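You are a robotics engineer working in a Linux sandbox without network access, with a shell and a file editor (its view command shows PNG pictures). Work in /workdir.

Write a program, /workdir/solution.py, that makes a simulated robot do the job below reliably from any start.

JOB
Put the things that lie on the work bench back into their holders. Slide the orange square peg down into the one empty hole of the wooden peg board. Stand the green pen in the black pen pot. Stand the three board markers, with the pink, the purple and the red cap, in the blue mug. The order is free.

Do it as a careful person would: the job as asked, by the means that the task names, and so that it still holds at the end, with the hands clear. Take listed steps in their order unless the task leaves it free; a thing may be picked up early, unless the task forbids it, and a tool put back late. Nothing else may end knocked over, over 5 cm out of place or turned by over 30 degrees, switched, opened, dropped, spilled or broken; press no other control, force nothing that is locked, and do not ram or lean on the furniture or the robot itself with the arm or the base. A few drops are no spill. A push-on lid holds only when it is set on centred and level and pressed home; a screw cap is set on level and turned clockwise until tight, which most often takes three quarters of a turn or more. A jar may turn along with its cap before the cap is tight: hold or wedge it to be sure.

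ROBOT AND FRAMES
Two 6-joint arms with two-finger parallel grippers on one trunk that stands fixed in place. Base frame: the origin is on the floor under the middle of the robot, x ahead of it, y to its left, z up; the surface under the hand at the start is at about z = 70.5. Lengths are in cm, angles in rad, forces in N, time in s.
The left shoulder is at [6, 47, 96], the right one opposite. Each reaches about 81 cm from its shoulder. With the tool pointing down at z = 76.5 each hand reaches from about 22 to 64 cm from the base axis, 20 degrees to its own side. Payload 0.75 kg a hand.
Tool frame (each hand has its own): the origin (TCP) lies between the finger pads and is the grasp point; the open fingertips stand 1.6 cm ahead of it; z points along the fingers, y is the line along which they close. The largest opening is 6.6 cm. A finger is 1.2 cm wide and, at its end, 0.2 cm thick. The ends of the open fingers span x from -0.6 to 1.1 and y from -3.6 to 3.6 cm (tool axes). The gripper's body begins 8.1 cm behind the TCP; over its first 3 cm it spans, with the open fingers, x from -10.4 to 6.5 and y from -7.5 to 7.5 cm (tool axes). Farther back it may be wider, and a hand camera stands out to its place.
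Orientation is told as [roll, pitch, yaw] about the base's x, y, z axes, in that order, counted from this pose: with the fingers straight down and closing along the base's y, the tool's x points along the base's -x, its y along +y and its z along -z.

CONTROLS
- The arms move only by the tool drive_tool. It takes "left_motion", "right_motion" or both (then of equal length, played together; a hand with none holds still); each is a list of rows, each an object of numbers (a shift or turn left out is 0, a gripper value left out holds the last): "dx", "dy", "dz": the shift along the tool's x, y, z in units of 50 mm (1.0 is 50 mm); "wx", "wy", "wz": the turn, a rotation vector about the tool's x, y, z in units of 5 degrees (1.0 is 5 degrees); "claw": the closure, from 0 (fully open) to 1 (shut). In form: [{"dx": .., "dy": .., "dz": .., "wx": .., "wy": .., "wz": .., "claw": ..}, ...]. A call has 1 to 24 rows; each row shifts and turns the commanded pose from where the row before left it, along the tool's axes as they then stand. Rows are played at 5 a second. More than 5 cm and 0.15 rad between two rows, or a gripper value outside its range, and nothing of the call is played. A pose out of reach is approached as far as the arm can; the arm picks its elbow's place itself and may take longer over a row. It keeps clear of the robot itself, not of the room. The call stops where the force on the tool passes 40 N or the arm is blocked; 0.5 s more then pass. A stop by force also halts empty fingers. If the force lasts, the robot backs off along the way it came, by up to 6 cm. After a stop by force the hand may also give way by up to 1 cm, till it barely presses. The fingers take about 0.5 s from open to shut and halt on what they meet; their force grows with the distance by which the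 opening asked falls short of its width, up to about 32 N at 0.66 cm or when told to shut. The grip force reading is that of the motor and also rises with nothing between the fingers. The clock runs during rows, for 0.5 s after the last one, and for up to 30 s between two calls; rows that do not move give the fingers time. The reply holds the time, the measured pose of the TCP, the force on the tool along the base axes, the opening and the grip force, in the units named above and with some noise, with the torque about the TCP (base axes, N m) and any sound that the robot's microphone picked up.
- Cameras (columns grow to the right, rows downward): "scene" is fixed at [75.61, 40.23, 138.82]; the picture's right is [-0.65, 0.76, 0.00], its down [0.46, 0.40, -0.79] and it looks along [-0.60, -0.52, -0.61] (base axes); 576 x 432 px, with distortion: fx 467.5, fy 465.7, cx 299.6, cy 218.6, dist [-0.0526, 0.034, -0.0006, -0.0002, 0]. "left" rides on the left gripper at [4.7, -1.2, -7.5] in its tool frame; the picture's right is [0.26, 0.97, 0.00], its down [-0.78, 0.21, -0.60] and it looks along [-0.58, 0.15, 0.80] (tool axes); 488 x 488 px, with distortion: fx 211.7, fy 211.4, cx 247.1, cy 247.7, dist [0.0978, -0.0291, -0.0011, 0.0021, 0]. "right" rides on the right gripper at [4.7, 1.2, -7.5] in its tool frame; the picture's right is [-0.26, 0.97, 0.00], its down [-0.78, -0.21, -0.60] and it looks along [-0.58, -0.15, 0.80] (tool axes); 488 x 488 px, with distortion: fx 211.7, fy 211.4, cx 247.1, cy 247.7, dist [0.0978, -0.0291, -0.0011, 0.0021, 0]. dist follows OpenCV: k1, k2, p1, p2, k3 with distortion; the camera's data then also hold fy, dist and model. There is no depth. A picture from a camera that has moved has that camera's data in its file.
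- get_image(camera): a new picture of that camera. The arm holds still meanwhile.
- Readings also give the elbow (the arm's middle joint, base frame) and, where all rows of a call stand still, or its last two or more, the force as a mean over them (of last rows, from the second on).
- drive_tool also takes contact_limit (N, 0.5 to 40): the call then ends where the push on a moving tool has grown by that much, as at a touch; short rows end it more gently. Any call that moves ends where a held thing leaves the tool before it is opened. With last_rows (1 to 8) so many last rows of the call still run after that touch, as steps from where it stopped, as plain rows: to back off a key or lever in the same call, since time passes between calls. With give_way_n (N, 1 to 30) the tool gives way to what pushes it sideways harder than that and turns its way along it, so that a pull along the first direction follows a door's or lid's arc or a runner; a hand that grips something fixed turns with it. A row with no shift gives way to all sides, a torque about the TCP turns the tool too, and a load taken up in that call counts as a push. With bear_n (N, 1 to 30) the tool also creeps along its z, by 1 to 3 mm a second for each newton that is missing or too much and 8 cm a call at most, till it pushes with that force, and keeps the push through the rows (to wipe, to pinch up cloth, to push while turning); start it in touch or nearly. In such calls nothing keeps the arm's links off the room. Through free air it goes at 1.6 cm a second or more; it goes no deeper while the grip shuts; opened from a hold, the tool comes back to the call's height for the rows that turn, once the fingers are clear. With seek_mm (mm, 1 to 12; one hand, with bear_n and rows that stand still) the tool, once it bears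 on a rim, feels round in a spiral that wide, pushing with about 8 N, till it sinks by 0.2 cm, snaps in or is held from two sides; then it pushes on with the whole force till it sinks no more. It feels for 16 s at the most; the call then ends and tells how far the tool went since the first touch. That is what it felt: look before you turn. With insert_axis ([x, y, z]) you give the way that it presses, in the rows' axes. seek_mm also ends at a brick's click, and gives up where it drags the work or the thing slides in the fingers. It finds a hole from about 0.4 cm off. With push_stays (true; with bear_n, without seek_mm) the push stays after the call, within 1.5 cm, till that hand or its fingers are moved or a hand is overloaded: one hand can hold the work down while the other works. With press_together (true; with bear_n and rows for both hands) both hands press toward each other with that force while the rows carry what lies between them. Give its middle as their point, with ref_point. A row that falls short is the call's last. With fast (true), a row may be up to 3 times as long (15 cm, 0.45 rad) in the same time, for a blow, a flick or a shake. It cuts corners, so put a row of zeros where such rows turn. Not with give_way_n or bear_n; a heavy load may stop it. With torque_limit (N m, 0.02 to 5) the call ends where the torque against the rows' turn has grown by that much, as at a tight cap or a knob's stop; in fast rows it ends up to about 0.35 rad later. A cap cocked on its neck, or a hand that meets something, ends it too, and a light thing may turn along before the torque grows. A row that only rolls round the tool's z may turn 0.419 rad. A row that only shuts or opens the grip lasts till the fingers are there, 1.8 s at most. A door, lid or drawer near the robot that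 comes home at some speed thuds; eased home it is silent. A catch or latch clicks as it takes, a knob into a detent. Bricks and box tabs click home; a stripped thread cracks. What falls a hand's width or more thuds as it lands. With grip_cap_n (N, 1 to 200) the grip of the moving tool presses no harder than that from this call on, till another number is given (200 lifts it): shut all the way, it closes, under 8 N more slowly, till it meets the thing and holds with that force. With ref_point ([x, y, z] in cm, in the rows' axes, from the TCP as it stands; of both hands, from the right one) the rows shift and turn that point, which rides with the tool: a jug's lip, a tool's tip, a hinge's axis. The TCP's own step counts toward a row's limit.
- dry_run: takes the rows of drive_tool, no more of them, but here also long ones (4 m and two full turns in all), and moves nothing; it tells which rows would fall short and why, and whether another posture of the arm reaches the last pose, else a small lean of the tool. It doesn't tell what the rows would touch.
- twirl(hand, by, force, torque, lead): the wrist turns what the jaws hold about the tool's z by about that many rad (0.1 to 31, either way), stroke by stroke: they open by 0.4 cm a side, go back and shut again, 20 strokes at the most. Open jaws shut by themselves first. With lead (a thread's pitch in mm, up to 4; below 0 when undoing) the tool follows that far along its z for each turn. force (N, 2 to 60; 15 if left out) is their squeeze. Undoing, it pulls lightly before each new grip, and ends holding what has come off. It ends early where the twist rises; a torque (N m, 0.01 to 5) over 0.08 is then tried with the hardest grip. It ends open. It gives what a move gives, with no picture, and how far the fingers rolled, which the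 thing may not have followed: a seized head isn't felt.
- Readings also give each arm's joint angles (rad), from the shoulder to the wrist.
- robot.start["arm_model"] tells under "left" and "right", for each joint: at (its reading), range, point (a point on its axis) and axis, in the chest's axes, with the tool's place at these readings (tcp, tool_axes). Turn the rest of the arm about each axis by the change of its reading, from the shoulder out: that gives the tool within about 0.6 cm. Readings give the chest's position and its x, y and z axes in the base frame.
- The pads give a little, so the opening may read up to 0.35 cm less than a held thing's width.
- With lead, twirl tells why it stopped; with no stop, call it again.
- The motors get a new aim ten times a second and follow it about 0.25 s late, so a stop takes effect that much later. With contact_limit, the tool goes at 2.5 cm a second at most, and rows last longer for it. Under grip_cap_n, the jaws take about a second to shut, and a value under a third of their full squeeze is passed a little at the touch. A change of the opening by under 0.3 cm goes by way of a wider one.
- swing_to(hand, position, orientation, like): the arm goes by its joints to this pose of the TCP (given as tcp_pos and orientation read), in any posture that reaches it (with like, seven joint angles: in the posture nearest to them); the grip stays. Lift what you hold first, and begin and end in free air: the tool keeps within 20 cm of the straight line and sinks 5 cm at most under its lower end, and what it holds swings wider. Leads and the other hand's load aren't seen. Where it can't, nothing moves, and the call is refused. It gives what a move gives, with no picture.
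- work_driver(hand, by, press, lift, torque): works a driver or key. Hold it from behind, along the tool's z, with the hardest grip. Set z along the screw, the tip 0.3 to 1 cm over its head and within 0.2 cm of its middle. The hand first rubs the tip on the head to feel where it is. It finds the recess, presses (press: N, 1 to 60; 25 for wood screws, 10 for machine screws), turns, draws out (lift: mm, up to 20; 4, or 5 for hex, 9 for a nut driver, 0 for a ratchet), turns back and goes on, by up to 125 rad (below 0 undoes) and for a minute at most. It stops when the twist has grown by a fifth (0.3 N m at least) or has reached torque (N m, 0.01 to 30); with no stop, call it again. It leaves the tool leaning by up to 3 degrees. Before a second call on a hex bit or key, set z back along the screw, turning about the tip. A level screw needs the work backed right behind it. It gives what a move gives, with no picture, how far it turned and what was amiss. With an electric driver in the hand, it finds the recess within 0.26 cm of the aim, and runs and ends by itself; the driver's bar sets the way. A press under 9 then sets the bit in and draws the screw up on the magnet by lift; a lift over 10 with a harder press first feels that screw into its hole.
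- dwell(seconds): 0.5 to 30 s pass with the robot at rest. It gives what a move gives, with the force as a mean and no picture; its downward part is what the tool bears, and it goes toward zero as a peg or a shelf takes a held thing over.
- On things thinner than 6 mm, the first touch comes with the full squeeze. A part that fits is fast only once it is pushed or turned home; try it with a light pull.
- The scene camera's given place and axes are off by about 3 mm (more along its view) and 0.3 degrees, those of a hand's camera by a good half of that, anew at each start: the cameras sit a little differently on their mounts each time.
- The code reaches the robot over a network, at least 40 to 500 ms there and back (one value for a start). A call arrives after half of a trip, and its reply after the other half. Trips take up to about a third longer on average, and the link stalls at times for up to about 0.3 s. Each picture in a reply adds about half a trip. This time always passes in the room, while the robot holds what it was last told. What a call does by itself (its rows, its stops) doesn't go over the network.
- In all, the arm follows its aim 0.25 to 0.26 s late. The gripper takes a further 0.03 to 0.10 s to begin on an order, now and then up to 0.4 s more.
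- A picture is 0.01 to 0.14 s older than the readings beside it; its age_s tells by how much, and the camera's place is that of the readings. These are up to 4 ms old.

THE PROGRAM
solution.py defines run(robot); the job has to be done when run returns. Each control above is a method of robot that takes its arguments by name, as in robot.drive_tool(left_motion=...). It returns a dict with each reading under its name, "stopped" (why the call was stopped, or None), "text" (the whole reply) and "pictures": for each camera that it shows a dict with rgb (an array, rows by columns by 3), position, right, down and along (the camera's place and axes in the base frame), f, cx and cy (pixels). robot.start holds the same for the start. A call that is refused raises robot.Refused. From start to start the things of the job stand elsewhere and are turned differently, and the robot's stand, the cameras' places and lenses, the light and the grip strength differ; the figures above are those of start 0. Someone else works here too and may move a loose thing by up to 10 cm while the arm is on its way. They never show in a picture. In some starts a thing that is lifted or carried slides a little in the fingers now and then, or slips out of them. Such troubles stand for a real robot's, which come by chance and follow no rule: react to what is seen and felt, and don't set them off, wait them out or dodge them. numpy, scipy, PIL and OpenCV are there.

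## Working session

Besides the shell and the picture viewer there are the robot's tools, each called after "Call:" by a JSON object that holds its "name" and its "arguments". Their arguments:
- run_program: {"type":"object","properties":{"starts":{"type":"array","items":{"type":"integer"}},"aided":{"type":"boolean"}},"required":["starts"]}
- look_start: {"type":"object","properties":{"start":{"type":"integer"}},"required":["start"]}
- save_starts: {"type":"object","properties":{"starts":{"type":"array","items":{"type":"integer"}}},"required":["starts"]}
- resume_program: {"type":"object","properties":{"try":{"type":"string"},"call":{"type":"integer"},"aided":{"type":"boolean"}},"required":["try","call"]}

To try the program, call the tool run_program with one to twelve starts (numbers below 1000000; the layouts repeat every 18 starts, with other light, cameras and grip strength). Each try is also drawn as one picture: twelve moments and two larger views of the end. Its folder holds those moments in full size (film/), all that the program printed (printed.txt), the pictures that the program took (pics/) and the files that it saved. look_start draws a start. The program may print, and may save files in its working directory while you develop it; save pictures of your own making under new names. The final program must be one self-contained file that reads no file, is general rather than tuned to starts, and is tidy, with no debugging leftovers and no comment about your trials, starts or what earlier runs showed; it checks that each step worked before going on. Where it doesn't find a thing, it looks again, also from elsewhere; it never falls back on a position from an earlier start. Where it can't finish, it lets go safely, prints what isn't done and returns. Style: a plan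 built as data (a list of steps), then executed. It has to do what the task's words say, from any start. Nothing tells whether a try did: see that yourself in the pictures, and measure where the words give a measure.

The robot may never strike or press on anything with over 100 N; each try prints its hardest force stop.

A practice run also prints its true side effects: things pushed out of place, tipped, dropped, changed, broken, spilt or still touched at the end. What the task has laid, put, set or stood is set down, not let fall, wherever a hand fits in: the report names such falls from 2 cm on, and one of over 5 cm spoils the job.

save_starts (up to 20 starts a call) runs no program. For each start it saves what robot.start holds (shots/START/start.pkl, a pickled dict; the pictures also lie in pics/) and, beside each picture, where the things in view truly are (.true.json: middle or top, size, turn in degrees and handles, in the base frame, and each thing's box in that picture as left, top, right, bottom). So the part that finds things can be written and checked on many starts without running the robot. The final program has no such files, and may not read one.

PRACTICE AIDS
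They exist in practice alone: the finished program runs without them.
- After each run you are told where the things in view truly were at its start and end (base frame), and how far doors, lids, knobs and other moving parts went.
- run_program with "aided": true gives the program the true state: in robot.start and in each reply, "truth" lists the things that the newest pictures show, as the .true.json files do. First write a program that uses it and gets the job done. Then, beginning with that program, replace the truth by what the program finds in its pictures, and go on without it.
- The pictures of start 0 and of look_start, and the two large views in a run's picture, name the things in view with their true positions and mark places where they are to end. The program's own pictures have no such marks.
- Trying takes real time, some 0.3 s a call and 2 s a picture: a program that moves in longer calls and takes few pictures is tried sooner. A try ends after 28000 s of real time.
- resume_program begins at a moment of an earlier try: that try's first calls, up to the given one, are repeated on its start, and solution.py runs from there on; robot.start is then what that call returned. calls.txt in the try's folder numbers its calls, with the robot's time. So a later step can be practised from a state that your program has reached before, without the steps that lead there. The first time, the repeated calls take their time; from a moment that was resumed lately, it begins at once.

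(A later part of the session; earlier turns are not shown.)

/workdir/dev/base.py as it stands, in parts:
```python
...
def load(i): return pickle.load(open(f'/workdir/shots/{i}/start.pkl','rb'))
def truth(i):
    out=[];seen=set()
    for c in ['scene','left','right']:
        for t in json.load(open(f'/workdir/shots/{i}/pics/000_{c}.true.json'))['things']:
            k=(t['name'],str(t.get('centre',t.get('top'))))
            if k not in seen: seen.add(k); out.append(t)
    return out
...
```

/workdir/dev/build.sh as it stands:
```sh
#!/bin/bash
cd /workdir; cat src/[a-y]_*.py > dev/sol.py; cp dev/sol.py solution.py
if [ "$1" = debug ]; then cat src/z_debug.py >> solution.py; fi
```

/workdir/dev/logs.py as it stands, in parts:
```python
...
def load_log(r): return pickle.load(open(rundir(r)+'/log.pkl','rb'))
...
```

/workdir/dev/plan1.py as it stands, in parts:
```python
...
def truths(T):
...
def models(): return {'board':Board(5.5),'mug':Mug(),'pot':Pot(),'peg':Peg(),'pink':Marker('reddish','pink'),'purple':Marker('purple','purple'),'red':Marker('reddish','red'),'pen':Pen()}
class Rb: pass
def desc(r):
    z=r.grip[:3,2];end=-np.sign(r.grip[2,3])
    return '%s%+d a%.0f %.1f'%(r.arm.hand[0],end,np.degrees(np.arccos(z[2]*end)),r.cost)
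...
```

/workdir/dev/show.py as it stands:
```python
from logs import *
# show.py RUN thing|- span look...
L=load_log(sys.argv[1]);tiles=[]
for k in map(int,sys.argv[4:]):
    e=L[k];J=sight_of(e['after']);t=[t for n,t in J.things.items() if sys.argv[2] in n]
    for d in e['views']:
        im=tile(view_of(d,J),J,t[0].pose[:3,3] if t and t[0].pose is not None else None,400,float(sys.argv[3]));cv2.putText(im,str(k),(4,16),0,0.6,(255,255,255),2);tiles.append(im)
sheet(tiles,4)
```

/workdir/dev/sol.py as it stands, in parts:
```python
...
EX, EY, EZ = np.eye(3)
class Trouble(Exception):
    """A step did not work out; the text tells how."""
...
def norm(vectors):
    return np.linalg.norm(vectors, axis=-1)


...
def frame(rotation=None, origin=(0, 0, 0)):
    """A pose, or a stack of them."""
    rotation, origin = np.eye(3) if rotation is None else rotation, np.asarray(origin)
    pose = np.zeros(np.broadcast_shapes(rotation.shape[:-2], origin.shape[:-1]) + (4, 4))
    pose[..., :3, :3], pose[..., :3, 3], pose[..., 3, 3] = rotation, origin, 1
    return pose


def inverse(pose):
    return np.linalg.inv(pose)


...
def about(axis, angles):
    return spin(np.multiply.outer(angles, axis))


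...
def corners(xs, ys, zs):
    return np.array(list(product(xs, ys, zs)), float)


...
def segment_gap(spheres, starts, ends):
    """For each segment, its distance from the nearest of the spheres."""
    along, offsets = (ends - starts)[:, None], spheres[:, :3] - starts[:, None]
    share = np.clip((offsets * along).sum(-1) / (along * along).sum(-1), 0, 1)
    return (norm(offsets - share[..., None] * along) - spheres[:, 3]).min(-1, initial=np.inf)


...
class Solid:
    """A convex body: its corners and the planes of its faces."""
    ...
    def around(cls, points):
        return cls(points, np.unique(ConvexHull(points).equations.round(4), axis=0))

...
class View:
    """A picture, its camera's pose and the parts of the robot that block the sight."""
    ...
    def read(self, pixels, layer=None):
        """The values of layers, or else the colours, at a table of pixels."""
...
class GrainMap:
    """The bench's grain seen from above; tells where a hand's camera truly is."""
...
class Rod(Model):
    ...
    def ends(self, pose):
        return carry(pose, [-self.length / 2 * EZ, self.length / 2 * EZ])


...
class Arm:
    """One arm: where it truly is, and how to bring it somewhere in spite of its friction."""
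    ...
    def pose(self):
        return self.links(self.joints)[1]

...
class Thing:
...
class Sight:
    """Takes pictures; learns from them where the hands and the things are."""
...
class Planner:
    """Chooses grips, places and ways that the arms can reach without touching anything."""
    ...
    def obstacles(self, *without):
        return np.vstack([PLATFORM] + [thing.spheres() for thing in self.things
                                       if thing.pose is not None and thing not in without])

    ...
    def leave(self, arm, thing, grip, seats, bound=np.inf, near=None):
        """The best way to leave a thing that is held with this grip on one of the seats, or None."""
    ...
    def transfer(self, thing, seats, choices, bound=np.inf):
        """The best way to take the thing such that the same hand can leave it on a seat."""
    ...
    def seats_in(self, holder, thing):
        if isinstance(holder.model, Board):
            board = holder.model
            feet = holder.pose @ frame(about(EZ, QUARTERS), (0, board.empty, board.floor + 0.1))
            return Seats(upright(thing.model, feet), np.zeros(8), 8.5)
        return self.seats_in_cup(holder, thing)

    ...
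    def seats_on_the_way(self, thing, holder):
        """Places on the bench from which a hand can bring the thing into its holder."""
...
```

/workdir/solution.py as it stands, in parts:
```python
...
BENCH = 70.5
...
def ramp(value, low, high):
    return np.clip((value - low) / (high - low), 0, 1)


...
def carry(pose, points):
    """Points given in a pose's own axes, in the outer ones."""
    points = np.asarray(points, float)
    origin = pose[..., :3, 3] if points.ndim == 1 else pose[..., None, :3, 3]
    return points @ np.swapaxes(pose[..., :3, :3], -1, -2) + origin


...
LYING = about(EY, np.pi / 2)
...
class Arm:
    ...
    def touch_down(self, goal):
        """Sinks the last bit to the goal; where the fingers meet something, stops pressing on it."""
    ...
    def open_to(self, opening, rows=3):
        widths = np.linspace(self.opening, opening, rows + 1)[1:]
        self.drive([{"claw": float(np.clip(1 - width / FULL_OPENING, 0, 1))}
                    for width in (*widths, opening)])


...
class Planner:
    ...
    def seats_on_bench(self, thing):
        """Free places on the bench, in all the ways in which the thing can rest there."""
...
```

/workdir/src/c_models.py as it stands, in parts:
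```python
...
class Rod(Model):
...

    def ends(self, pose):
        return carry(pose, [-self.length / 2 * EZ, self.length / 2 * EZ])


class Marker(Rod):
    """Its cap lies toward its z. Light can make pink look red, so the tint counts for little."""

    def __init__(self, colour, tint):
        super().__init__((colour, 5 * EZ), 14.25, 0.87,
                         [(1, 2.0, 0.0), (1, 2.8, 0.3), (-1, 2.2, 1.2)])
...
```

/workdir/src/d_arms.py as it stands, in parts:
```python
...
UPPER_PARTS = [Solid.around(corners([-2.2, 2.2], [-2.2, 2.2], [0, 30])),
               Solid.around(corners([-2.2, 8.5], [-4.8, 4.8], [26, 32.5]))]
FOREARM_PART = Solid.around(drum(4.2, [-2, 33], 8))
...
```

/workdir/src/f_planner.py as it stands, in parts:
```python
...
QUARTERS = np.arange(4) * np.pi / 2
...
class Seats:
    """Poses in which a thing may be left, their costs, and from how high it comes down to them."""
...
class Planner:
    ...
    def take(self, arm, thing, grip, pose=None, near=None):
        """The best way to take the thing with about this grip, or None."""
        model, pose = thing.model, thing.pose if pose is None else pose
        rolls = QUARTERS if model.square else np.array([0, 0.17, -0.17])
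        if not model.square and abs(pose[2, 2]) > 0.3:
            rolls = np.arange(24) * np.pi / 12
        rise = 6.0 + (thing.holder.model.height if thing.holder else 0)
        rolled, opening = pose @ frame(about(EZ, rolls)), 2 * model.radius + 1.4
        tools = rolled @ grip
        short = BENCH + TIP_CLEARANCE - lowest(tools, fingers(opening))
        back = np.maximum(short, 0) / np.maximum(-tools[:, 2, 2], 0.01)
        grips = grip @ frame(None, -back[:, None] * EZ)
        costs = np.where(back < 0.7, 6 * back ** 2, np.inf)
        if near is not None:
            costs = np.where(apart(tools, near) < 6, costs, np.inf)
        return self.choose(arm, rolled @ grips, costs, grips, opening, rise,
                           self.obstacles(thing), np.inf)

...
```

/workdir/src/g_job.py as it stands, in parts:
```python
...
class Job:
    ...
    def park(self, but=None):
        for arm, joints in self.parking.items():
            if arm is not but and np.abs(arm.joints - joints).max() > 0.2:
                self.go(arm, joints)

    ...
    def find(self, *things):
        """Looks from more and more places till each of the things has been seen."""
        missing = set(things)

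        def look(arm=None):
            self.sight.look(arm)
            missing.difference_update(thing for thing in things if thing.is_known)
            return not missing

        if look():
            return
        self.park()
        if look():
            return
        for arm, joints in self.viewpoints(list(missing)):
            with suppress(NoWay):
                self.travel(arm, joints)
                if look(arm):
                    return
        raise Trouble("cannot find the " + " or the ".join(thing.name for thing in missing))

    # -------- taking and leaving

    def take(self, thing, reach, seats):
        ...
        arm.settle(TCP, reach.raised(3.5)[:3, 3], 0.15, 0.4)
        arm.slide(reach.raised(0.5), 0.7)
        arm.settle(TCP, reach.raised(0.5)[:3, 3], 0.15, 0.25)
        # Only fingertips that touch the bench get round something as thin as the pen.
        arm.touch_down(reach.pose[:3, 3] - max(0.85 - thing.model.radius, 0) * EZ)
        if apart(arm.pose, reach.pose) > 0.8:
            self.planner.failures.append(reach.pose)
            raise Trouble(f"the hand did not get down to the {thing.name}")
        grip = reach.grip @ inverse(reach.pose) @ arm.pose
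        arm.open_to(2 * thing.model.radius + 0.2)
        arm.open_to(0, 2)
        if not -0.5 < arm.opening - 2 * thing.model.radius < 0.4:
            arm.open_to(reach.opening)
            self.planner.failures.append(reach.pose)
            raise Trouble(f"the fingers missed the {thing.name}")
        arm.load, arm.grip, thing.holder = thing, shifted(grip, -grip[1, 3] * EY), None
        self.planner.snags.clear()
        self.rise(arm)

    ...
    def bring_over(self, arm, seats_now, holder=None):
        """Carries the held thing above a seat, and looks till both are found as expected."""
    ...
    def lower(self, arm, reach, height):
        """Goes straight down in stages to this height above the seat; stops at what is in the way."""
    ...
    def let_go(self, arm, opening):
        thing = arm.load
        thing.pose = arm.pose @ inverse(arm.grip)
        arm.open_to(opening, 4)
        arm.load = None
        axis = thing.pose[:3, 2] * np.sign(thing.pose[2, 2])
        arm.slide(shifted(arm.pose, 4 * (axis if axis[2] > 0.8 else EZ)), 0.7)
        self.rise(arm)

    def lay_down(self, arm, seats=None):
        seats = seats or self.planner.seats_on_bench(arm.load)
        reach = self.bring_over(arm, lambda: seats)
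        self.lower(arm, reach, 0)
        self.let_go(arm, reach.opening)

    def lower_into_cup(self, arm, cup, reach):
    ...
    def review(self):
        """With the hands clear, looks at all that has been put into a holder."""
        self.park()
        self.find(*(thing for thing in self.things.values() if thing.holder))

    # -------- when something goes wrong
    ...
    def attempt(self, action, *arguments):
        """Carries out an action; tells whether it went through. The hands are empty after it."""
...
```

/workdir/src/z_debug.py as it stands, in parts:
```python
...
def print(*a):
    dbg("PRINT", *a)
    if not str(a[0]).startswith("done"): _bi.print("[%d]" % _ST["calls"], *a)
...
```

View /workdir/dev/a.png

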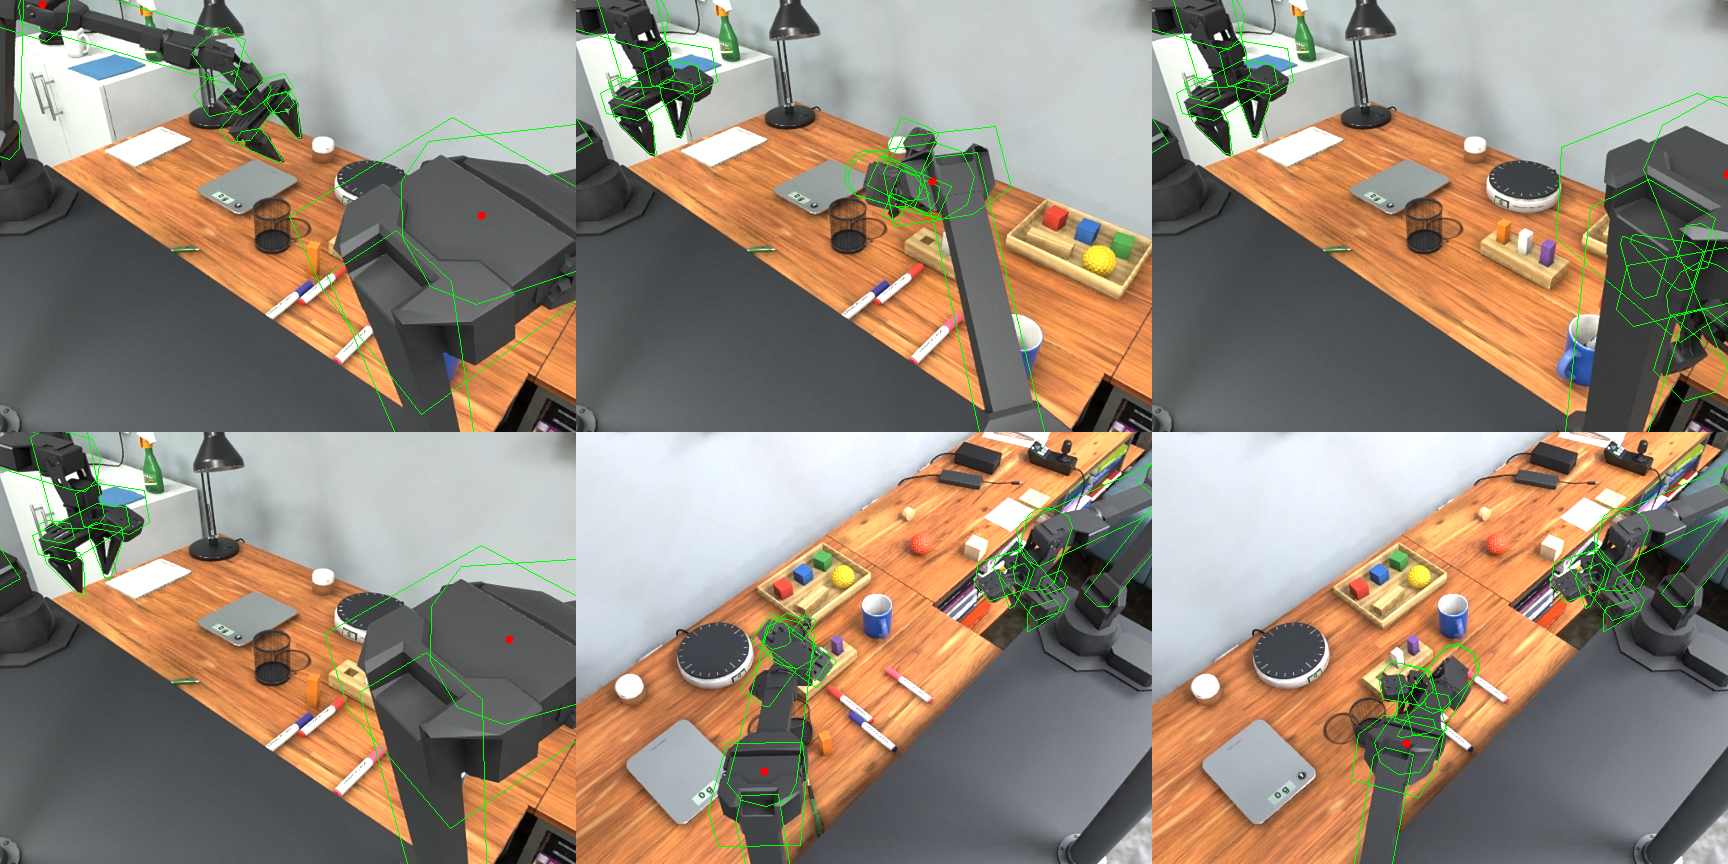

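```bash
cd /workdir && for f in runs/01[1267]*/log.txt; do grep -B1 "LET GO" $f | grep "look#" | grep -E "(mug unseen.*HOLD [a-z]* marker|pot unseen.*HOLD green)" | sed "s|^|$f |" | cut -c1-150; done; echo; grep -c "LET GO" runs/01[1267]*/log.txt | awk -F: '{s+=$2} END{print s}'; grep -hoE "(mug|pot|board) moved \[[^]]*\]" runs/01[1267]*/log.txt | head -20; grep -H "PRINT trouble" runs/01[1267]*/log.txt | cut -c6-130
```

```text
runs/011_start18/log.txt [259 578.5] look#32 1.6s pen pot unseen; HOLD green pen d[-0.04  0.04 -0.03] [-0.2 -0.8 -0.5]
runs/012_start23/log.txt [214 541.2] look#30 3.5s pen pot unseen; HOLD green pen d[-0.05  0.01  0.06] [ 0.1 -1.2 -0.5]
runs/012_start25/log.txt [204 571.4] look#32 3.0s peg board unseen; pen pot unseen; green pen unseen; HOLD green pen d[0. 0. 0.] [0. 0. 0.]
runs/016_start153/log.txt [130 408.9] look#20 5.2s peg board unseen; blue mug unseen; green pen unseen; red marker unseen; HOLD pink marker d[ 0.06 -0
runs/016_start153/log.txt [256 755.7] look#42 4.1s peg board unseen; blue mug unseen; pen pot unseen; pink marker unseen; purple marker unseen; red ma
runs/016_start25/log.txt [176 448.5] look#23 8.0s blue mug unseen; orange peg unseen; purple marker unseen; HOLD red marker d[ 0.03  0.02 -0.  ] [0.  
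runs/016_start25/log.txt [215 569.7] look#28 9.9s pen pot unseen; orange peg unseen; HOLD green pen d[-1.14  0.02 -0.35] [-0.1 -3.5  1.6]
runs/017_start153/log.txt [137 414.3] look#20 4.0s peg board unseen; blue mug unseen; red marker unseen; HOLD pink marker d[ 0.06 -0.04 -0.03] [ 0.   

114
pot moved [0.27 0.55 0.  ]
pot moved [-0.26 -0.53  0.  ]
board moved [-0.02  0.52  0.  ]
board moved [-0.24 -0.49  0.  ]
board moved [0.45 0.41 0.  ]
pot moved [0.77 0.56 0.  ]
pot moved [-0.76 -0.58  0.  ]
pot moved [0.06 0.56 0.  ]
pot moved [-0.22 -0.68  0.  ]
pot moved [0.73 0.31 0.  ]
pot moved [-0.77 -0.32  0.  ]
pot moved [0.31 0.39 0.  ]
board moved [-0.65 -0.05  0.  ]
pot moved [0.87 0.59 0.  ]
pot moved [-0.57 -0.37  0.  ]
board moved [ 14.62 -16.77   0.  ]
board moved [-14.32  16.73   0.  ]
pot moved [0.05 0.62 0.  ]
pot moved [0.01 0.75 0.  ]
pot moved [-0.27 -0.78  0.  ]
011_start14/log.txt:[211 536.5] PRINT trouble: the left arm stopped: stopped in row 18 (left hand): the held thing left the t
011_start17/log.txt:[195 509.6] PRINT trouble: the fingers missed the green pen
012_start21/log.txt:[120 287.2] PRINT trouble: no way to put down the purple marker as it is held
012_start21/log.txt:[214 518.3] PRINT trouble: the fingers missed the green pen
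012_start22/log.txt:[194 478.8] PRINT trouble: the fingers missed the green pen
012_start25/log.txt:[166 463.5] PRINT trouble: the red marker is not where it was
012_start25/log.txt:[171 480.4] PRINT trouble: the red marker is not where it was
012_start25/log.txt:[220 619.6] PRINT trouble: the red marker is not where it was
012_start25/log.txt:[225 634.6] PRINT trouble: the red marker is not where it was
012_start25/log.txt:[236 675.8] PRINT trouble: the red marker is not where it was
012_start25/log.txt:[241 692.5] PRINT trouble: the red marker is not where it was
012_start25/log.txt:[252 734.4] PRINT trouble: the red marker is not where it was
012_start25/log.txt:[257 750.1] PRINT trouble: the red marker is not where it was
012_start28/log.txt:[172 455.6] PRINT trouble: the green pen is not where it was
012_start29/log.txt:[184 485.1] PRINT trouble: the fingers missed the green pen
016_start135/log.txt:[187 475.2] PRINT trouble: the green pen slipped out
016_start135/log.txt:[200 518.4] PRINT trouble: the green pen is not where it was
016_start135/log.txt:[246 697.0] PRINT trouble: cannot find the green pen
016_start135/log.txt:[290 861.0] PRINT trouble: cannot find the green pen
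016_start135/log.txt:[335 1028.8] PRINT trouble: cannot find the green pen
016_start135/log.txt:[379 1190.5] PRINT trouble: cannot find the green pen
016_start135/log.txt:[425 1361.1] PRINT trouble: cannot find the green pen
016_start135/log.txt:[470 1522.3] PRINT trouble: cannot find the green pen
016_start155/log.txt:[170 432.3] PRINT trouble: the left arm stopped: stopped in row 10 (left hand): the held thing left the 
017_start135/log.txt:[181 455.6] PRINT trouble: the left arm stopped: stopped in row 10 (left hand): the held thing left the 
017_start136/log.txt:[182 416.2] PRINT trouble: the fingers missed the green pen
```

```bash
cd /workdir && python - <<'E'
p='src/d_arms.py';s=open(p).read()
s=s.replace('''               Solid.around(corners([-2.2, 8.5], [-4.8, 4.8], [26, 32.5]))]''','''               Solid.around(np.vstack([corners([-2], [-3, 3], [26.5, 32]),
                                       corners([2, 8.5], [-4.8, 4.8], [26, 32.5])]))]''')
open(p,'w').write(s)
p='src/g_job.py';s=open(p).read()
s=s.replace('''                if look(arm):
                    return
        raise Trouble(''','''                if look(arm):
                    return
        for thing in missing:
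            thing.holder = None
        raise Trouble(''')
s=s.replace('''        """With the hands clear, looks at all that has been put into a holder."""
        self.park()
        self.find(*(thing for thing in self.things.values() if thing.holder))
''','''        """With the hands clear, looks anew for all that has been put into a holder."""
        self.park()
        stowed = [thing for thing in self.things.values() if thing.holder]
        for thing in stowed:
            thing.fresh = False
        self.find(*stowed)
''')
open(p,'w').write(s)
E
dev/build.sh debug; cat dev/plan1.py
```

```text
import sys,time
from sol import *
from base import load,truth
np.set_printoptions(precision=2,suppress=True,linewidth=200)
def truths(T):
    hole=[t for t in T if t['name']=='left peg hole'][0]['top'];o={'board':frame(None,(hole[0],hole[1]-5.5,BENCH))}
    for t in T:
        n=t['name'];c=np.array(t.get('centre',[0,0,0]));yaw=about(EZ,np.radians(t.get('yaw',0)))
        if n=='board marker': o[{-17:'pink',-1:'purple',-3:'red'}[round(c[1]-hole[1])]]=frame(LYING,c+[0.875,0,0])
        if n=='pen':o['pen']=frame(yaw@about(EZ,np.pi)@LYING,c)
        if n=='pen pot':o['pot']=frame(None,(c[0],c[1],BENCH))
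        if n=='mug':o['mug']=frame(yaw,np.r_[c[:2],BENCH]-1.9*yaw[:,0])
        if n=='square peg' and c[2]<74.6:o['peg']=frame(yaw,c)
    return o
def models(): return {'board':Board(5.5),'mug':Mug(),'pot':Pot(),'peg':Peg(),'pink':Marker('reddish','pink'),'purple':Marker('purple','purple'),'red':Marker('reddish','red'),'pen':Pen()}
class Rb: pass
def desc(r):
    z=r.grip[:3,2];end=-np.sign(r.grip[2,3])
    return '%s%+d a%.0f %.1f'%(r.arm.hand[0],end,np.degrees(np.arccos(z[2]*end)),r.cost)
if __name__=='__main__':
  rng=np.random.default_rng(int(sys.argv[1]))
  for i in range(18):
    r=Rb();r.start=load(i);arms=[Arm(r,'left'),Arm(r,'right')]
    for a in arms: a.offsets=rng.normal(0,0.025,6)*(sys.argv[1]!='0')
    T=truths(truth(i));th={n:Thing(n,m,T[n]) for n,m in models().items()}
    S=Sight(r,arms,list(th.values()));S.grain=GrainMap(View(r.start['pictures']['scene']));P=Planner(S);out=[];t0=time.time()
    for n,h in (('peg','board'),('pink','mug'),('purple','mug'),('red','mug'),('pen','pot')):
        t,h=th[n],th[h];seats=P.seats_in(h,t);tag=''
        for bound in (8,12,np.inf):
            take=P.transfer(t,seats,t.model.grips,bound)
            if take or bound==np.inf: break
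            s2=P.seats_on_the_way(t,h);take=P.transfer(t,s2,t.model.grips+[(1,t.model.length/2-0.5,0)])
            if not take: tag+='NORELAY%d '%len(s2.costs);continue
            lv=P.leave(take.arm,t,take.grip,s2);t.pose=lv.pose@inverse(lv.grip);tag+='RELAY(%s/%.1f->%s) '%(desc(take),lv.cost,t.pose[:2,3].round())
        if not take: out.append(n+tag+' FAIL');continue
        lv=P.leave(take.arm,t,take.grip,seats);a=take.arm
        a.joints=a.solve(take.raised(take.rise));a.load,a.grip,a.opening=t,take.grip,2*t.model.radius
        try: k=len(P.route(a,a.solve(lv.raised(lv.rise))))
        except Trouble: k=-1
        a.load=None;t.pose=lv.pose@inverse(lv.grip);t.holder=h
        out.append('%s %s%s/%.1f%s'%(n,tag,desc(take),lv.cost,' NOROUTE'*(k<0)))
    out.append('OV '+''.join(''.join('-' if P.overlook(a,th[n].pose[:3,3],tn) is None else a.hand[0] for a in arms for tn in (0,1.2))+' ' for n in ('mug','pot','board')))
    print(i,'%.0fs'%(time.time()-t0),' | '.join(out),flush=True)
```

```bash
cd /workdir/dev && cat > pencov.py <<'E'
from plan1 import *
from multiprocessing import Pool
def one(seed):
    rng=np.random.default_rng(seed);i=seed%18
    r=Rb();r.start=load(i);arms=[Arm(r,'left'),Arm(r,'right')]
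    for a in arms: a.offsets=rng.normal(0,0.025,6)
    T=truths(truth(i));th={n:Thing(n,m,T[n]) for n,m in models().items()}
    S=Sight(r,arms,list(th.values()));S.grain=GrainMap(View(r.start['pictures']['scene']));P=Planner(S)
    for n in('pink','purple','red','peg'): th[n].pose=None
    t,h=th['pen'],th['pot'];p0=t.pose.copy()
    while True:
        d=about(EZ,rng.uniform(0,7))@EX*rng.uniform(3,11)
        t.pose=frame(about(EZ,rng.uniform(-3.2,3.2)*(seed%2))@p0[:3,:3],p0[:3,3]+d)
        if segment_gap(P.obstacles(t),*t.model.ends(t.pose)[:,None])[0]>1: break
    e=t.model.ends(t.pose)[:,:2].round().ravel();seats=P.seats_in(h,t);tag=''
    for bound in (8,12,np.inf):
        take=P.transfer(t,seats,t.model.grips,bound)
        if take or bound==np.inf: break
        s2=P.seats_on_the_way(t,h);take=P.transfer(t,s2,t.model.grips+[(1,t.model.length/2-0.5,0)])
        if not take: tag+='NORELAY ';continue
        lv=P.leave(take.arm,t,take.grip,s2);t.pose=lv.pose@inverse(lv.grip);tag+='RELAY(%s) '%desc(take)
    return i,e,tag+(desc(take) if take else 'FAIL'),p0[:2,3]
if __name__=='__main__':
    R=Pool(2).map(one,range(144))
    print('orig',' '.join(str(r[3].round()) for r in R[:18]))
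    for r in R:
        if 'FAIL' in r[2] or 'RELAY' in r[2]: print(*r[:3])
    print(sum('FAIL' in r[2] for r in R),len(R))
E
time python pencov.py
```

```text
orig [30. 14.] [32. 16.] [26. 28.] [26. 32.] [29. 14.] [30. 38.] [26. 15.] [27. 23.] [33. 17.] [25. 27.] [32. 29.] [32.  9.] [38. 18.] [26. 16.] [26. 16.] [27. 12.] [27. 19.] [28. 23.]
3 [22. 26. 16. 39.] NORELAY NORELAY FAIL
4 [18. 22. 22.  8.] NORELAY NORELAY FAIL
5 [16. 45. 22. 32.] NORELAY NORELAY FAIL
4 [22. 19. 26.  6.] NORELAY NORELAY FAIL
14 [20.  0. 23. 14.] NORELAY NORELAY FAIL
13 [15. 26. 23. 14.] NORELAY NORELAY FAIL
14 [22. 12. 25. 26.] NORELAY NORELAY FAIL
17 [26. 36. 20. 23.] NORELAY NORELAY FAIL
9 [17. 37. 13. 23.] NORELAY NORELAY FAIL
14 [20. 13. 24. 27.] NORELAY NORELAY FAIL
0 [22.  4. 23. 18.] NORELAY NORELAY FAIL
13 [14. 10. 18. 23.] NORELAY NORELAY FAIL
12 144
real	3m46.159s
user	7m10.264s
sys	0m5.048s
```

```bash
cd /workdir/dev && cat > q4.py <<'E'
from logs import *
import os
for r in sorted(os.listdir('../runs')):
    if not os.path.exists(f'../runs/{r}/log.pkl') or r<'011' or r>'018': continue
    L=load_log(r);last=None;out=[]
    for k,e in enumerate(L):
        for t in e['truth'] or []:
            if t['name']=='pen' and t['centre'][2]<73:
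                c=np.r_[t['centre'][:2],t.get('yaw',0)]
                if last is None or norm(c[:2]-last[:2])>1: out.append('%d:%s'%(k,c.round(1)))
                last=c
    if len(out)>1: print(r,*out)
E
python q4.py
cd /workdir; python - <<'E'
p='src/f_planner.py';s=open(p).read()
s=s.replace("rolls = QUARTERS if model.square else np.array([0, 0.17, -0.17])","rolls = QUARTERS if model.square else 0.17 * np.arange(-4, 5)")
s=s.replace("costs = np.where(back < 0.7, 6 * back ** 2, np.inf)","costs = np.where(back < 1.1, 6 * back ** 2, np.inf)")
open(p,'w').write(s)
E
dev/build.sh debug; cd dev; time python pencov.py | tail -n +2
```

```text
011_start14 0:[  26.5   16.  -103. ] 29:[  44.4   17.8 -132. ]
012_start21 0:[  26.4   31.6 -152. ] 28:[  26.5   39.2 -153. ]
012_start22 0:[ 29.2  13.7 105. ] 26:[36.3 14.8 89. ]
012_start28 0:[  32.5   29.  -128. ] 26:[  35.6   33.6 -128. ]
012_start29 0:[ 32.    8.7 158. ] 26:[ 26.8  14.9 157. ]
016_start135 0:[ 25.3  26.9 135. ] 28:[31.5 59.2 48. ]
017_start136 0:[  32.5   29.  -128. ] 25:[  27.3   33.8 -127. ]
3 [22. 26. 16. 39.] NORELAY NORELAY FAIL
4 [18. 22. 22.  8.] NORELAY NORELAY FAIL
5 [16. 45. 22. 32.] NORELAY NORELAY FAIL
14 [20.  0. 23. 14.] RELAY(l-1 a72 9.8) l-1 a90 0.7
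13 [15. 26. 23. 14.] NORELAY NORELAY FAIL
9 [17. 37. 13. 23.] NORELAY NORELAY FAIL
14 [20. 13. 24. 27.] RELAY(l-1 a80 8.5) l-1 a90 0.7
13 [14. 10. 18. 23.] NORELAY NORELAY FAIL
6 144
real	3m21.563s
user	6m14.158s
sys	0m5.489s
```

```bash
cd /workdir; python - <<'E'
p='src/f_planner.py';s=open(p).read()
s=s.replace("0.17 * np.arange(-4, 5)","0.17 * np.arange(-3, 4)")
s=s.replace("""        costs = np.where(back < 1.1, 6 * back ** 2, np.inf)
""","""        # Close to the robot only a hand that leans sideways gets down; its grip is shallow.
        leaning = ramp(np.abs(tools[:, 2, 1]), 0.2, 0.35)
        costs = np.where(back < 0.7 + 0.55 * leaning, 6 * back * (back + leaning), np.inf)
""")
open(p,'w').write(s)
p='src/g_job.py';s=open(p).read()
s=s.replace("""        grip = reach.grip @ inverse(reach.pose) @ arm.pose
        arm.open_to(2 * thing.model.radius + 0.2)
        arm.open_to(0, 2)
""","""        arm.open_to(2 * thing.model.radius + 0.2)
        # As the fingers of a leaning hand close, the lower one rises from the bench.
        risen = abs(arm.pose[2, 1]) * (reach.opening - arm.opening) / 2
        if risen > 0.1:
            arm.touch_down(arm.pose[:3, 3] - risen * EZ)
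        grip = reach.grip @ inverse(reach.pose) @ arm.pose
        arm.open_to(0, 2)
""")
open(p,'w').write(s)
E
dev/build.sh debug; cat >> solution.py <<'E'

def _near_platform(job):
    pen=job.things["green pen"]
    for xs in ((20.5,21.5),(22.0,22.5),(23,23.5)):
        poses=np.array([frame(about(EZ,yaw)@LYING@about(EZ,roll),(x,y,BENCH+0.58)) for yaw in (np.pi/2,-np.pi/2) for roll in np.arange(-4,5)*0.17 for x in xs for y in (14,20,26)])
        seats=Seats(poses,np.zeros(len(poses)),6.0)
        job.find(pen)
        reach=job.planner.transfer(pen,seats,pen.model.grips+[(1,6.6,0)])
        if reach:
            job.take(pen,reach,seats);job.lay_down(reach.arm,seats);job.park();job.find(pen);print("laid at",pen.model.ends(pen.pose).ravel());return
def _run(robot):
    job=Job(robot);T=job.things
    job.attempt(job.get_to_know_bench)
    job.attempt(_near_platform,job)
    any(job.attempt(job.put,T["green pen"],T["pen pot"]) for _ in range(4))
    job.attempt(job.review)
E
cd dev; python pencov.py | tail -n +2
```

```text
3 [22. 26. 16. 39.] NORELAY NORELAY FAIL
4 [18. 22. 22.  8.] RELAY(l-1 a90 17.5) l-1 a90 0.7
5 [16. 45. 22. 32.] NORELAY NORELAY FAIL
4 [22. 19. 26.  6.] RELAY(l-1 a90 12.1) l-1 a90 0.7
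14 [20.  0. 23. 14.] RELAY(l-1 a90 15.9) l-1 a90 0.7
13 [15. 26. 23. 14.] NORELAY NORELAY FAIL
14 [22. 12. 25. 26.] RELAY(l-1 a90 10.0) l-1 a90 0.7
17 [26. 36. 20. 23.] RELAY(l+1 a90 11.1) l-1 a90 0.7
9 [17. 37. 13. 23.] NORELAY NORELAY FAIL
14 [20. 13. 24. 27.] RELAY(l-1 a90 12.5) l-1 a90 0.7
0 [22.  4. 23. 18.] RELAY(l-1 a90 12.3) l-1 a90 0.9
13 [14. 10. 18. 23.] NORELAY NORELAY FAIL
5 144
```

Call:
{"name": "run_program", "arguments": {"starts": [2,4,6], "aided": true}}

```text
start 2: the program ran to its end; ended at 264 s after 96 calls; force stops 0; side effects: none; picture: runs/019_start2/film.png
truly, at the start (base frame, cm): square peg middle [49.9, 17.9, 74.2], turned 22.0 degrees; left peg hole top [57.0, 16.5, 71.3], turned -90.0 degrees; pen middle [25.8, 27.9, 71.0], turned -13.0 degrees; pen pot middle [44.2, 26.4, 75.4], turned 123.0 degrees; board marker middle [36.9, -0.1, 71.4], turned -90.0 degrees; mug middle [47.4, -17.8, 75.2], turned -165.0 degrees; board marker middle [34.7, 15.9, 71.4], turned -90.0 degrees; board marker middle [43.7, 13.9, 71.4], turned -90.0 degrees; marker cap middle [42.8, -0.1, 71.4], turned -90.0 degrees; kitchen scale tare button middle [51.4, 46.5, 72.4], slid to -0.0 (shut 0.0, open 0.2); square peg middle [57.0, 5.5, 75.0], turned -90.0 degrees; marker cap middle [40.5, 15.9, 71.4], turned -90.0 degrees; square peg middle [57.0, 11.0, 75.0], turned -90.0 degrees; marker cap middle [49.5, 13.9, 71.4], turned -90.0 degrees; kitchen scale middle [60.0, 52.0, 71.4], turned -90.0 degrees; peg board middle [57.0, 11.0, 72.2], turned -90.0 degrees
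truly, at the end (base frame, cm): square peg middle [49.9, 17.9, 74.2], turned 22.0 degrees; left peg hole top [57.0, 16.5, 71.3], turned -90.0 degrees; pen middle [44.3, 23.8, 77.8], turned 108.0 degrees; pen pot middle [44.2, 26.4, 75.4], turned 123.0 degrees; board marker middle [36.9, -0.1, 71.4], turned -90.0 degrees; mug middle [47.4, -17.8, 75.2], turned -165.0 degrees; board marker middle [34.7, 15.9, 71.4], turned -90.0 degrees; board marker middle [43.7, 13.9, 71.4], turned -90.0 degrees; marker cap middle [40.5, 15.9, 71.4], turned -90.0 degrees
truly, parts that move: kitchen scale tare button slides from 0 (shut) to 2 (open) mm: -0 at the start, -0 to -0 on the way, -0 at the end
[41] trouble: no way to put down the green pen as it is held
cpu 74

start 4: the program ran to its end; ended at 323 s after 113 calls; force stops 0; side effects: none; picture: runs/019_start4/film.png
truly, at the start (base frame, cm): square peg middle [34.4, 13.0, 74.2], turned -73.0 degrees; left peg hole top [52.0, 1.5, 71.3], turned -90.0 degrees; pen middle [29.2, 13.7, 71.0], turned 105.0 degrees; pen pot middle [46.1, 14.7, 75.4], turned 63.0 degrees; board marker middle [31.9, -15.1, 71.4], turned -90.0 degrees; mug middle [52.3, -25.0, 75.2], turned -34.0 degrees; board marker middle [29.6, 0.9, 71.4], turned -90.0 degrees; board marker middle [38.6, -1.1, 71.4], turned -90.0 degrees; marker cap middle [35.5, 0.9, 71.4], turned -90.0 degrees; kitchen scale tare button middle [46.4, 31.5, 72.4], slid to -0.0 (shut 0.0, open 0.2); marker cap middle [44.5, -1.1, 71.4], turned -90.0 degrees; marker cap middle [37.8, -15.1, 71.4], turned -90.0 degrees; square peg middle [52.0, -4.0, 75.0], turned -90.0 degrees; square peg middle [52.0, -9.5, 75.0], turned -90.0 degrees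; peg board middle [52.0, -4.0, 72.2], turned -90.0 degrees
truly, at the end (base frame, cm): square peg middle [34.4, 13.0, 74.2], turned -73.0 degrees; left peg hole top [52.0, 1.5, 71.3], turned -90.0 degrees; pen middle [46.4, 15.2, 76.7], turned -143.0 degrees; pen pot middle [46.1, 14.7, 75.4], turned 63.0 degrees; board marker middle [31.9, -15.1, 71.4], turned -90.0 degrees; mug middle [52.3, -25.0, 75.2], turned -34.0 degrees; board marker middle [29.6, 0.9, 71.4], turned -90.0 degrees; board marker middle [38.6, -1.1, 71.4], turned -90.0 degrees; marker cap middle [37.8, -15.1, 71.4], turned -90.0 degrees
truly, parts that move: kitchen scale tare button slides from 0 (shut) to 2 (open) mm: -0 at the start, -0 to -0 on the way, -0 at the end
[54] laid at [20.17 33.49 71.82 20.39 19.3  71.85]
[70] trouble: the fingers missed the green pen
cpu 59

start 6: the program ran to its end; ended at 260 s after 99 calls; force stops 0; side effects: none; picture: runs/019_start6/film.png
truly, at the start (base frame, cm): square peg middle [45.0, -10.5, 74.2], turned -70.0 degrees; left peg hole top [52.0, 1.5, 71.3], turned -90.0 degrees; pen middle [25.7, 15.2, 71.0], turned 27.0 degrees; pen pot middle [54.0, 14.0, 75.4], turned -144.0 degrees; board marker middle [31.9, -15.1, 71.4], turned -90.0 degrees; mug middle [46.5, -29.2, 75.2], turned -52.0 degrees; board marker middle [29.6, 0.9, 71.4], turned -90.0 degrees; board marker middle [38.6, -1.1, 71.4], turned -90.0 degrees; marker cap middle [35.5, 0.9, 71.4], turned -90.0 degrees; marker cap middle [37.8, -15.1, 71.4], turned -90.0 degrees; square peg middle [52.0, -9.5, 75.0], turned -90.0 degrees; marker cap middle [44.5, -1.1, 71.4], turned -90.0 degrees; square peg middle [52.0, -4.0, 75.0], turned -90.0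 degrees; peg board middle [52.0, -4.0, 72.2], turned -90.0 degrees
truly, at the end (base frame, cm): square peg middle [45.0, -10.5, 74.2], turned -70.0 degrees; left peg hole top [52.0, 1.5, 71.3], turned -90.0 degrees; pen middle [56.4, 12.8, 77.8], turned 174.0 degrees; pen pot middle [54.0, 14.0, 75.4], turned -144.0 degrees; board marker middle [31.9, -15.1, 71.4], turned -90.0 degrees; mug middle [46.5, -29.2, 75.2], turned -52.0 degrees; board marker middle [29.6, 0.9, 71.4], turned -90.0 degrees; board marker middle [38.6, -1.1, 71.4], turned -90.0 degrees; marker cap middle [37.8, -15.1, 71.4], turned -90.0 degrees
truly, parts that move: kitchen scale tare button slides from 0 (shut) to 2 (open) mm: -0 at the start, -0 to -0 on the way, -0 at the end; dial turns from 0 (shut) to 355 (open) degrees: 0 at the start, 0 to 0 on the way, 0 at the end
[55] laid at [20.55  7.66 72.19 21.56 21.82 72.18]
cpu 47
```

```bash
cd /workdir; for s in 4 6; do echo == $s; sed -n '/LET GO/,$p' runs/019_start$s/log.txt | grep -v calib | cut -c1-190 | head -42; done; cd dev; python show.py 019_start6 green 22 7 8 9 10 2>&1 | tail -1
```

```text
== 4
[ 48 146.3] LET GO foot [21.41 18.9  71.85] width 0.83
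[ 54 165.0] look#6 0.9s green pen moved [-1.13  0.4   0.  ]
[ 54 165.0] PRINT laid at [20.17 33.49 71.82 20.39 19.3  71.85]
[ 55 165.0] look#7 0.9s 
[ 55 165.0] TAKE green pen left end-1 d4.9 a90 f+1 cost4.1 at[20.98 21.51 72.76] q[0.75 0.69 2.01 0.45 1.04 1.93]
[ 60 183.8] look#8 1.2s green pen moved [0.21 0.44 0.48]
[ 62 191.5]     nudge mm [-1.6  1.4  0.1] -> [-0.8  0.5 -0.2]
[ 64 196.4]     nudge mm [-1.2  0.7  9. ] -> [-0.3 -0.3 -0.7]
[ 67 201.2]     nudge mm [0.  0.  3.8] -> [ 0.4  0.5 -0.1]
[ 69 204.1] shut to 0.0
[ 70 206.4] RAISE the fingers missed the green pen
[ 70 206.4] PRINT trouble: the fingers missed the green pen
[ 72 209.7] look#9 0.9s 
[ 72 209.7] TAKE green pen left end-1 d5.0 a80 f+1 cost2.0 at[20.96 21.62 72.83] q[0.83 0.73 1.9  0.29 1.16 2.09]
[ 76 217.9] look#10 1.3s green pen moved [0.13 0.48 0.43]
[ 79 228.5]     nudge mm [ 0.1 -0.3  8.6] -> [-1.2 -0.2 -0.3]
[ 82 233.1]     nudge mm [0.  0.  3.7] -> [-0.1  0.7  0.6]
[ 84 236.1] shut to 0.77
[ 85 239.2] took width 0.77
[ 85 239.2] aim left end-1 d5.1 a79 f+1 cost0.0 at[47.83 11.29 83.69] q[0.36 0.92 1.37 1.29 1.33 1.03]
[ 89 250.6] look#11 5.4s peg board unseen; purple marker unseen; red marker unseen; HOLD green pen d[ 2.24 -0.12  1.18] [-0.   5.  -0.1]
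[ 89 250.6] aim left end-1 d3.3 a74 f+1 cost1.7 at[46.21 12.38 82.1 ] q[0.39 0.73 1.73 1.45 0.99 0.86]
[ 92 263.9] look#12 2.7s orange peg unseen; purple marker unseen; red marker unseen; HOLD green pen d[-0.07  0.    0.2 ] [ 0.1 -2.1  0.5]
[ 92 263.9] aim left end-1 d3.3 a76 f+1 cost0.9 at[46.27 12.66 82.21] q[0.38 0.74 1.73 1.48 1.02 0.83]
[ 95 274.9]     nudge mm [-2.6  1.3 -0.3] -> [0.9 0.1 0.1]
[104 289.9] look#13 2.7s pen pot unseen; orange peg unseen; HOLD green pen d[-0.09  0.02  0.16] [-0.  -0.8  0.2]
[104 289.9] LET GO foot [45.74 12.9  71.43] width 0.77
[109 303.5] look#14 3.2s orange peg unseen; green pen moved [-0.05  2.3  -0.54]; purple marker unseen
[113 322.2] look#15 1.2s green pen moved [2.8  0.51 0.02]
== 6
[ 48 133.5] LET GO foot [21.57 21.11 72.18] width 0.86
[ 55 154.4] look#6 0.9s green pen moved [-0.49  0.73  0.  ]
[ 55 154.4] PRINT laid at [20.55  7.66 72.19 21.56 21.82 72.18]
[ 56 154.4] look#7 1.0s 
[ 56 154.4] TAKE green pen left end-1 d4.9 a90 f+1 cost0.6 at[21.89 19.66 72.81] q[ 0.75  0.74  1.86  0.44  1.16 -1.26]
[ 61 171.0] look#8 1.4s green pen moved [-0.48 -0.51 -0.71]
[ 64 180.3]     nudge mm [-0.1  0.8  9.4] -> [ 0.6 -0.2  2. ]
[ 65 181.8]     nudge mm [ 0.6 -0.2  2. ] -> [ 0.7 -0.2  2. ]
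[ 66 183.3]     nudge mm [ 0.7 -0.2  2. ] -> [ 0.8 -0.2  1.9]
[ 69 187.2]     nudge mm [0.  0.  3.6] -> [0.2 0.  1.2]
[ 70 188.7]     nudge mm [0.2 0.  1.2] -> [0.3 0.  1.1]
[ 71 190.2]     nudge mm [0.3 0.  1.1] -> [0.4 0.  1.1]
[ 73 197.3] shut to 0.91
[ 74 200.2] took width 0.91
[ 74 200.2] aim left end-1 d4.8 a91 f+1 cost0.2 at[54.97 12.36 83.58] q[ 0.75  0.81  1.75 -2.5   0.91 -0.4 ]
[ 79 213.1] look#9 2.8s orange peg unseen; pink marker unseen; purple marker unseen; red marker unseen; HOLD green pen d[-0.04 -0.13  0.1 ] [ 0.  -0.3  1. ]
[ 79 213.1] aim left end-1 d4.8 a91 f+1 cost0.2 at[54.87 12.08 83.63] q[ 0.76  0.81  1.74 -2.49  0.91 -0.39]
[ 90 233.5] look#10 2.6s purple marker unseen; red marker unseen; HOLD green pen d[-0.08  0.01  0.07] [-0.1 -0.3  0.2]
[ 90 233.5] LET GO foot [54.1  12.37 71.56] width 0.9
[ 95 244.5] look#11 1.5s orange peg unseen; pink marker unseen; red marker unseen
[ 99 259.8] look#12 0.7s 
```

View /workdir/dev/a.png

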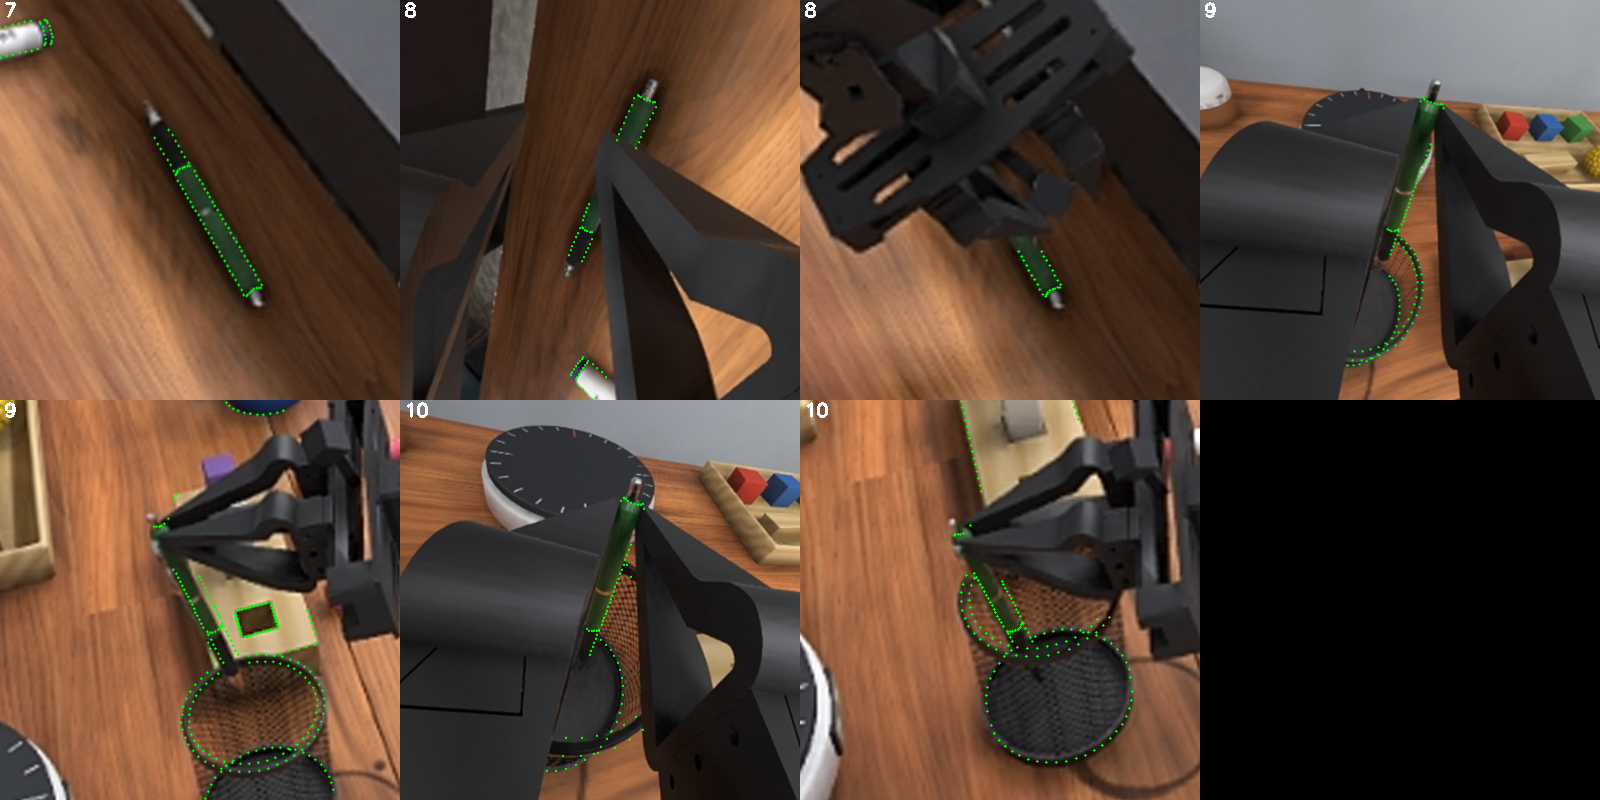

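```bash
cd /workdir; tail -17 solution.py > dev/test_platform.py; python - <<'E'
p='src/c_models.py';s=open(p).read()
s=s.replace('''    def ends(self, pose):
        return carry(pose, [-self.length / 2 * EZ, self.length / 2 * EZ])
''','''    def ends(self, pose):
        return carry(pose, [-self.length / 2 * EZ, self.length / 2 * EZ])

    def at_rest(self, pose):
        """How it comes to rest when it is let go in this pose just above the bench."""
        stance = min(self.stances, key=lambda stance: abs(abs(pose[2, 2]) - stance[2, 2]))
        x, y, _ = pose[:3, 0 if stance[2, 2] > 0.5 else 2]
        return frame(about(EZ, np.arctan2(y, x)), pose[:3, 3] * (1, 1, 0)) @ stance
''')
open(p,'w').write(s)
p='src/g_job.py';s=open(p).read()
s=s.replace('''        seats = seats or self.planner.seats_on_bench(arm.load)
        reach = self.bring_over(arm, lambda: seats)
        self.lower(arm, reach, 0)
        self.let_go(arm, reach.opening)
''','''        thing = arm.load
        seats = seats or self.planner.seats_on_bench(thing)
        reach = self.bring_over(arm, lambda: seats)
        self.lower(arm, reach, 0)
        self.let_go(arm, reach.opening)
        thing.pose = thing.model.at_rest(thing.pose)
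''')
open(p,'w').write(s)
E
dev/build.sh debug; head -3 dev/test_platform.py; cat dev/test_platform.py >> solution.py; python -c "import ast;ast.parse(open('solution.py').read())"
```

```text
        open("log.txt", "w").write("\n".join(_LINES) + "\n"); _pk.dump(_LOG, open("log.pkl", "wb"))

def _near_platform(job):
```

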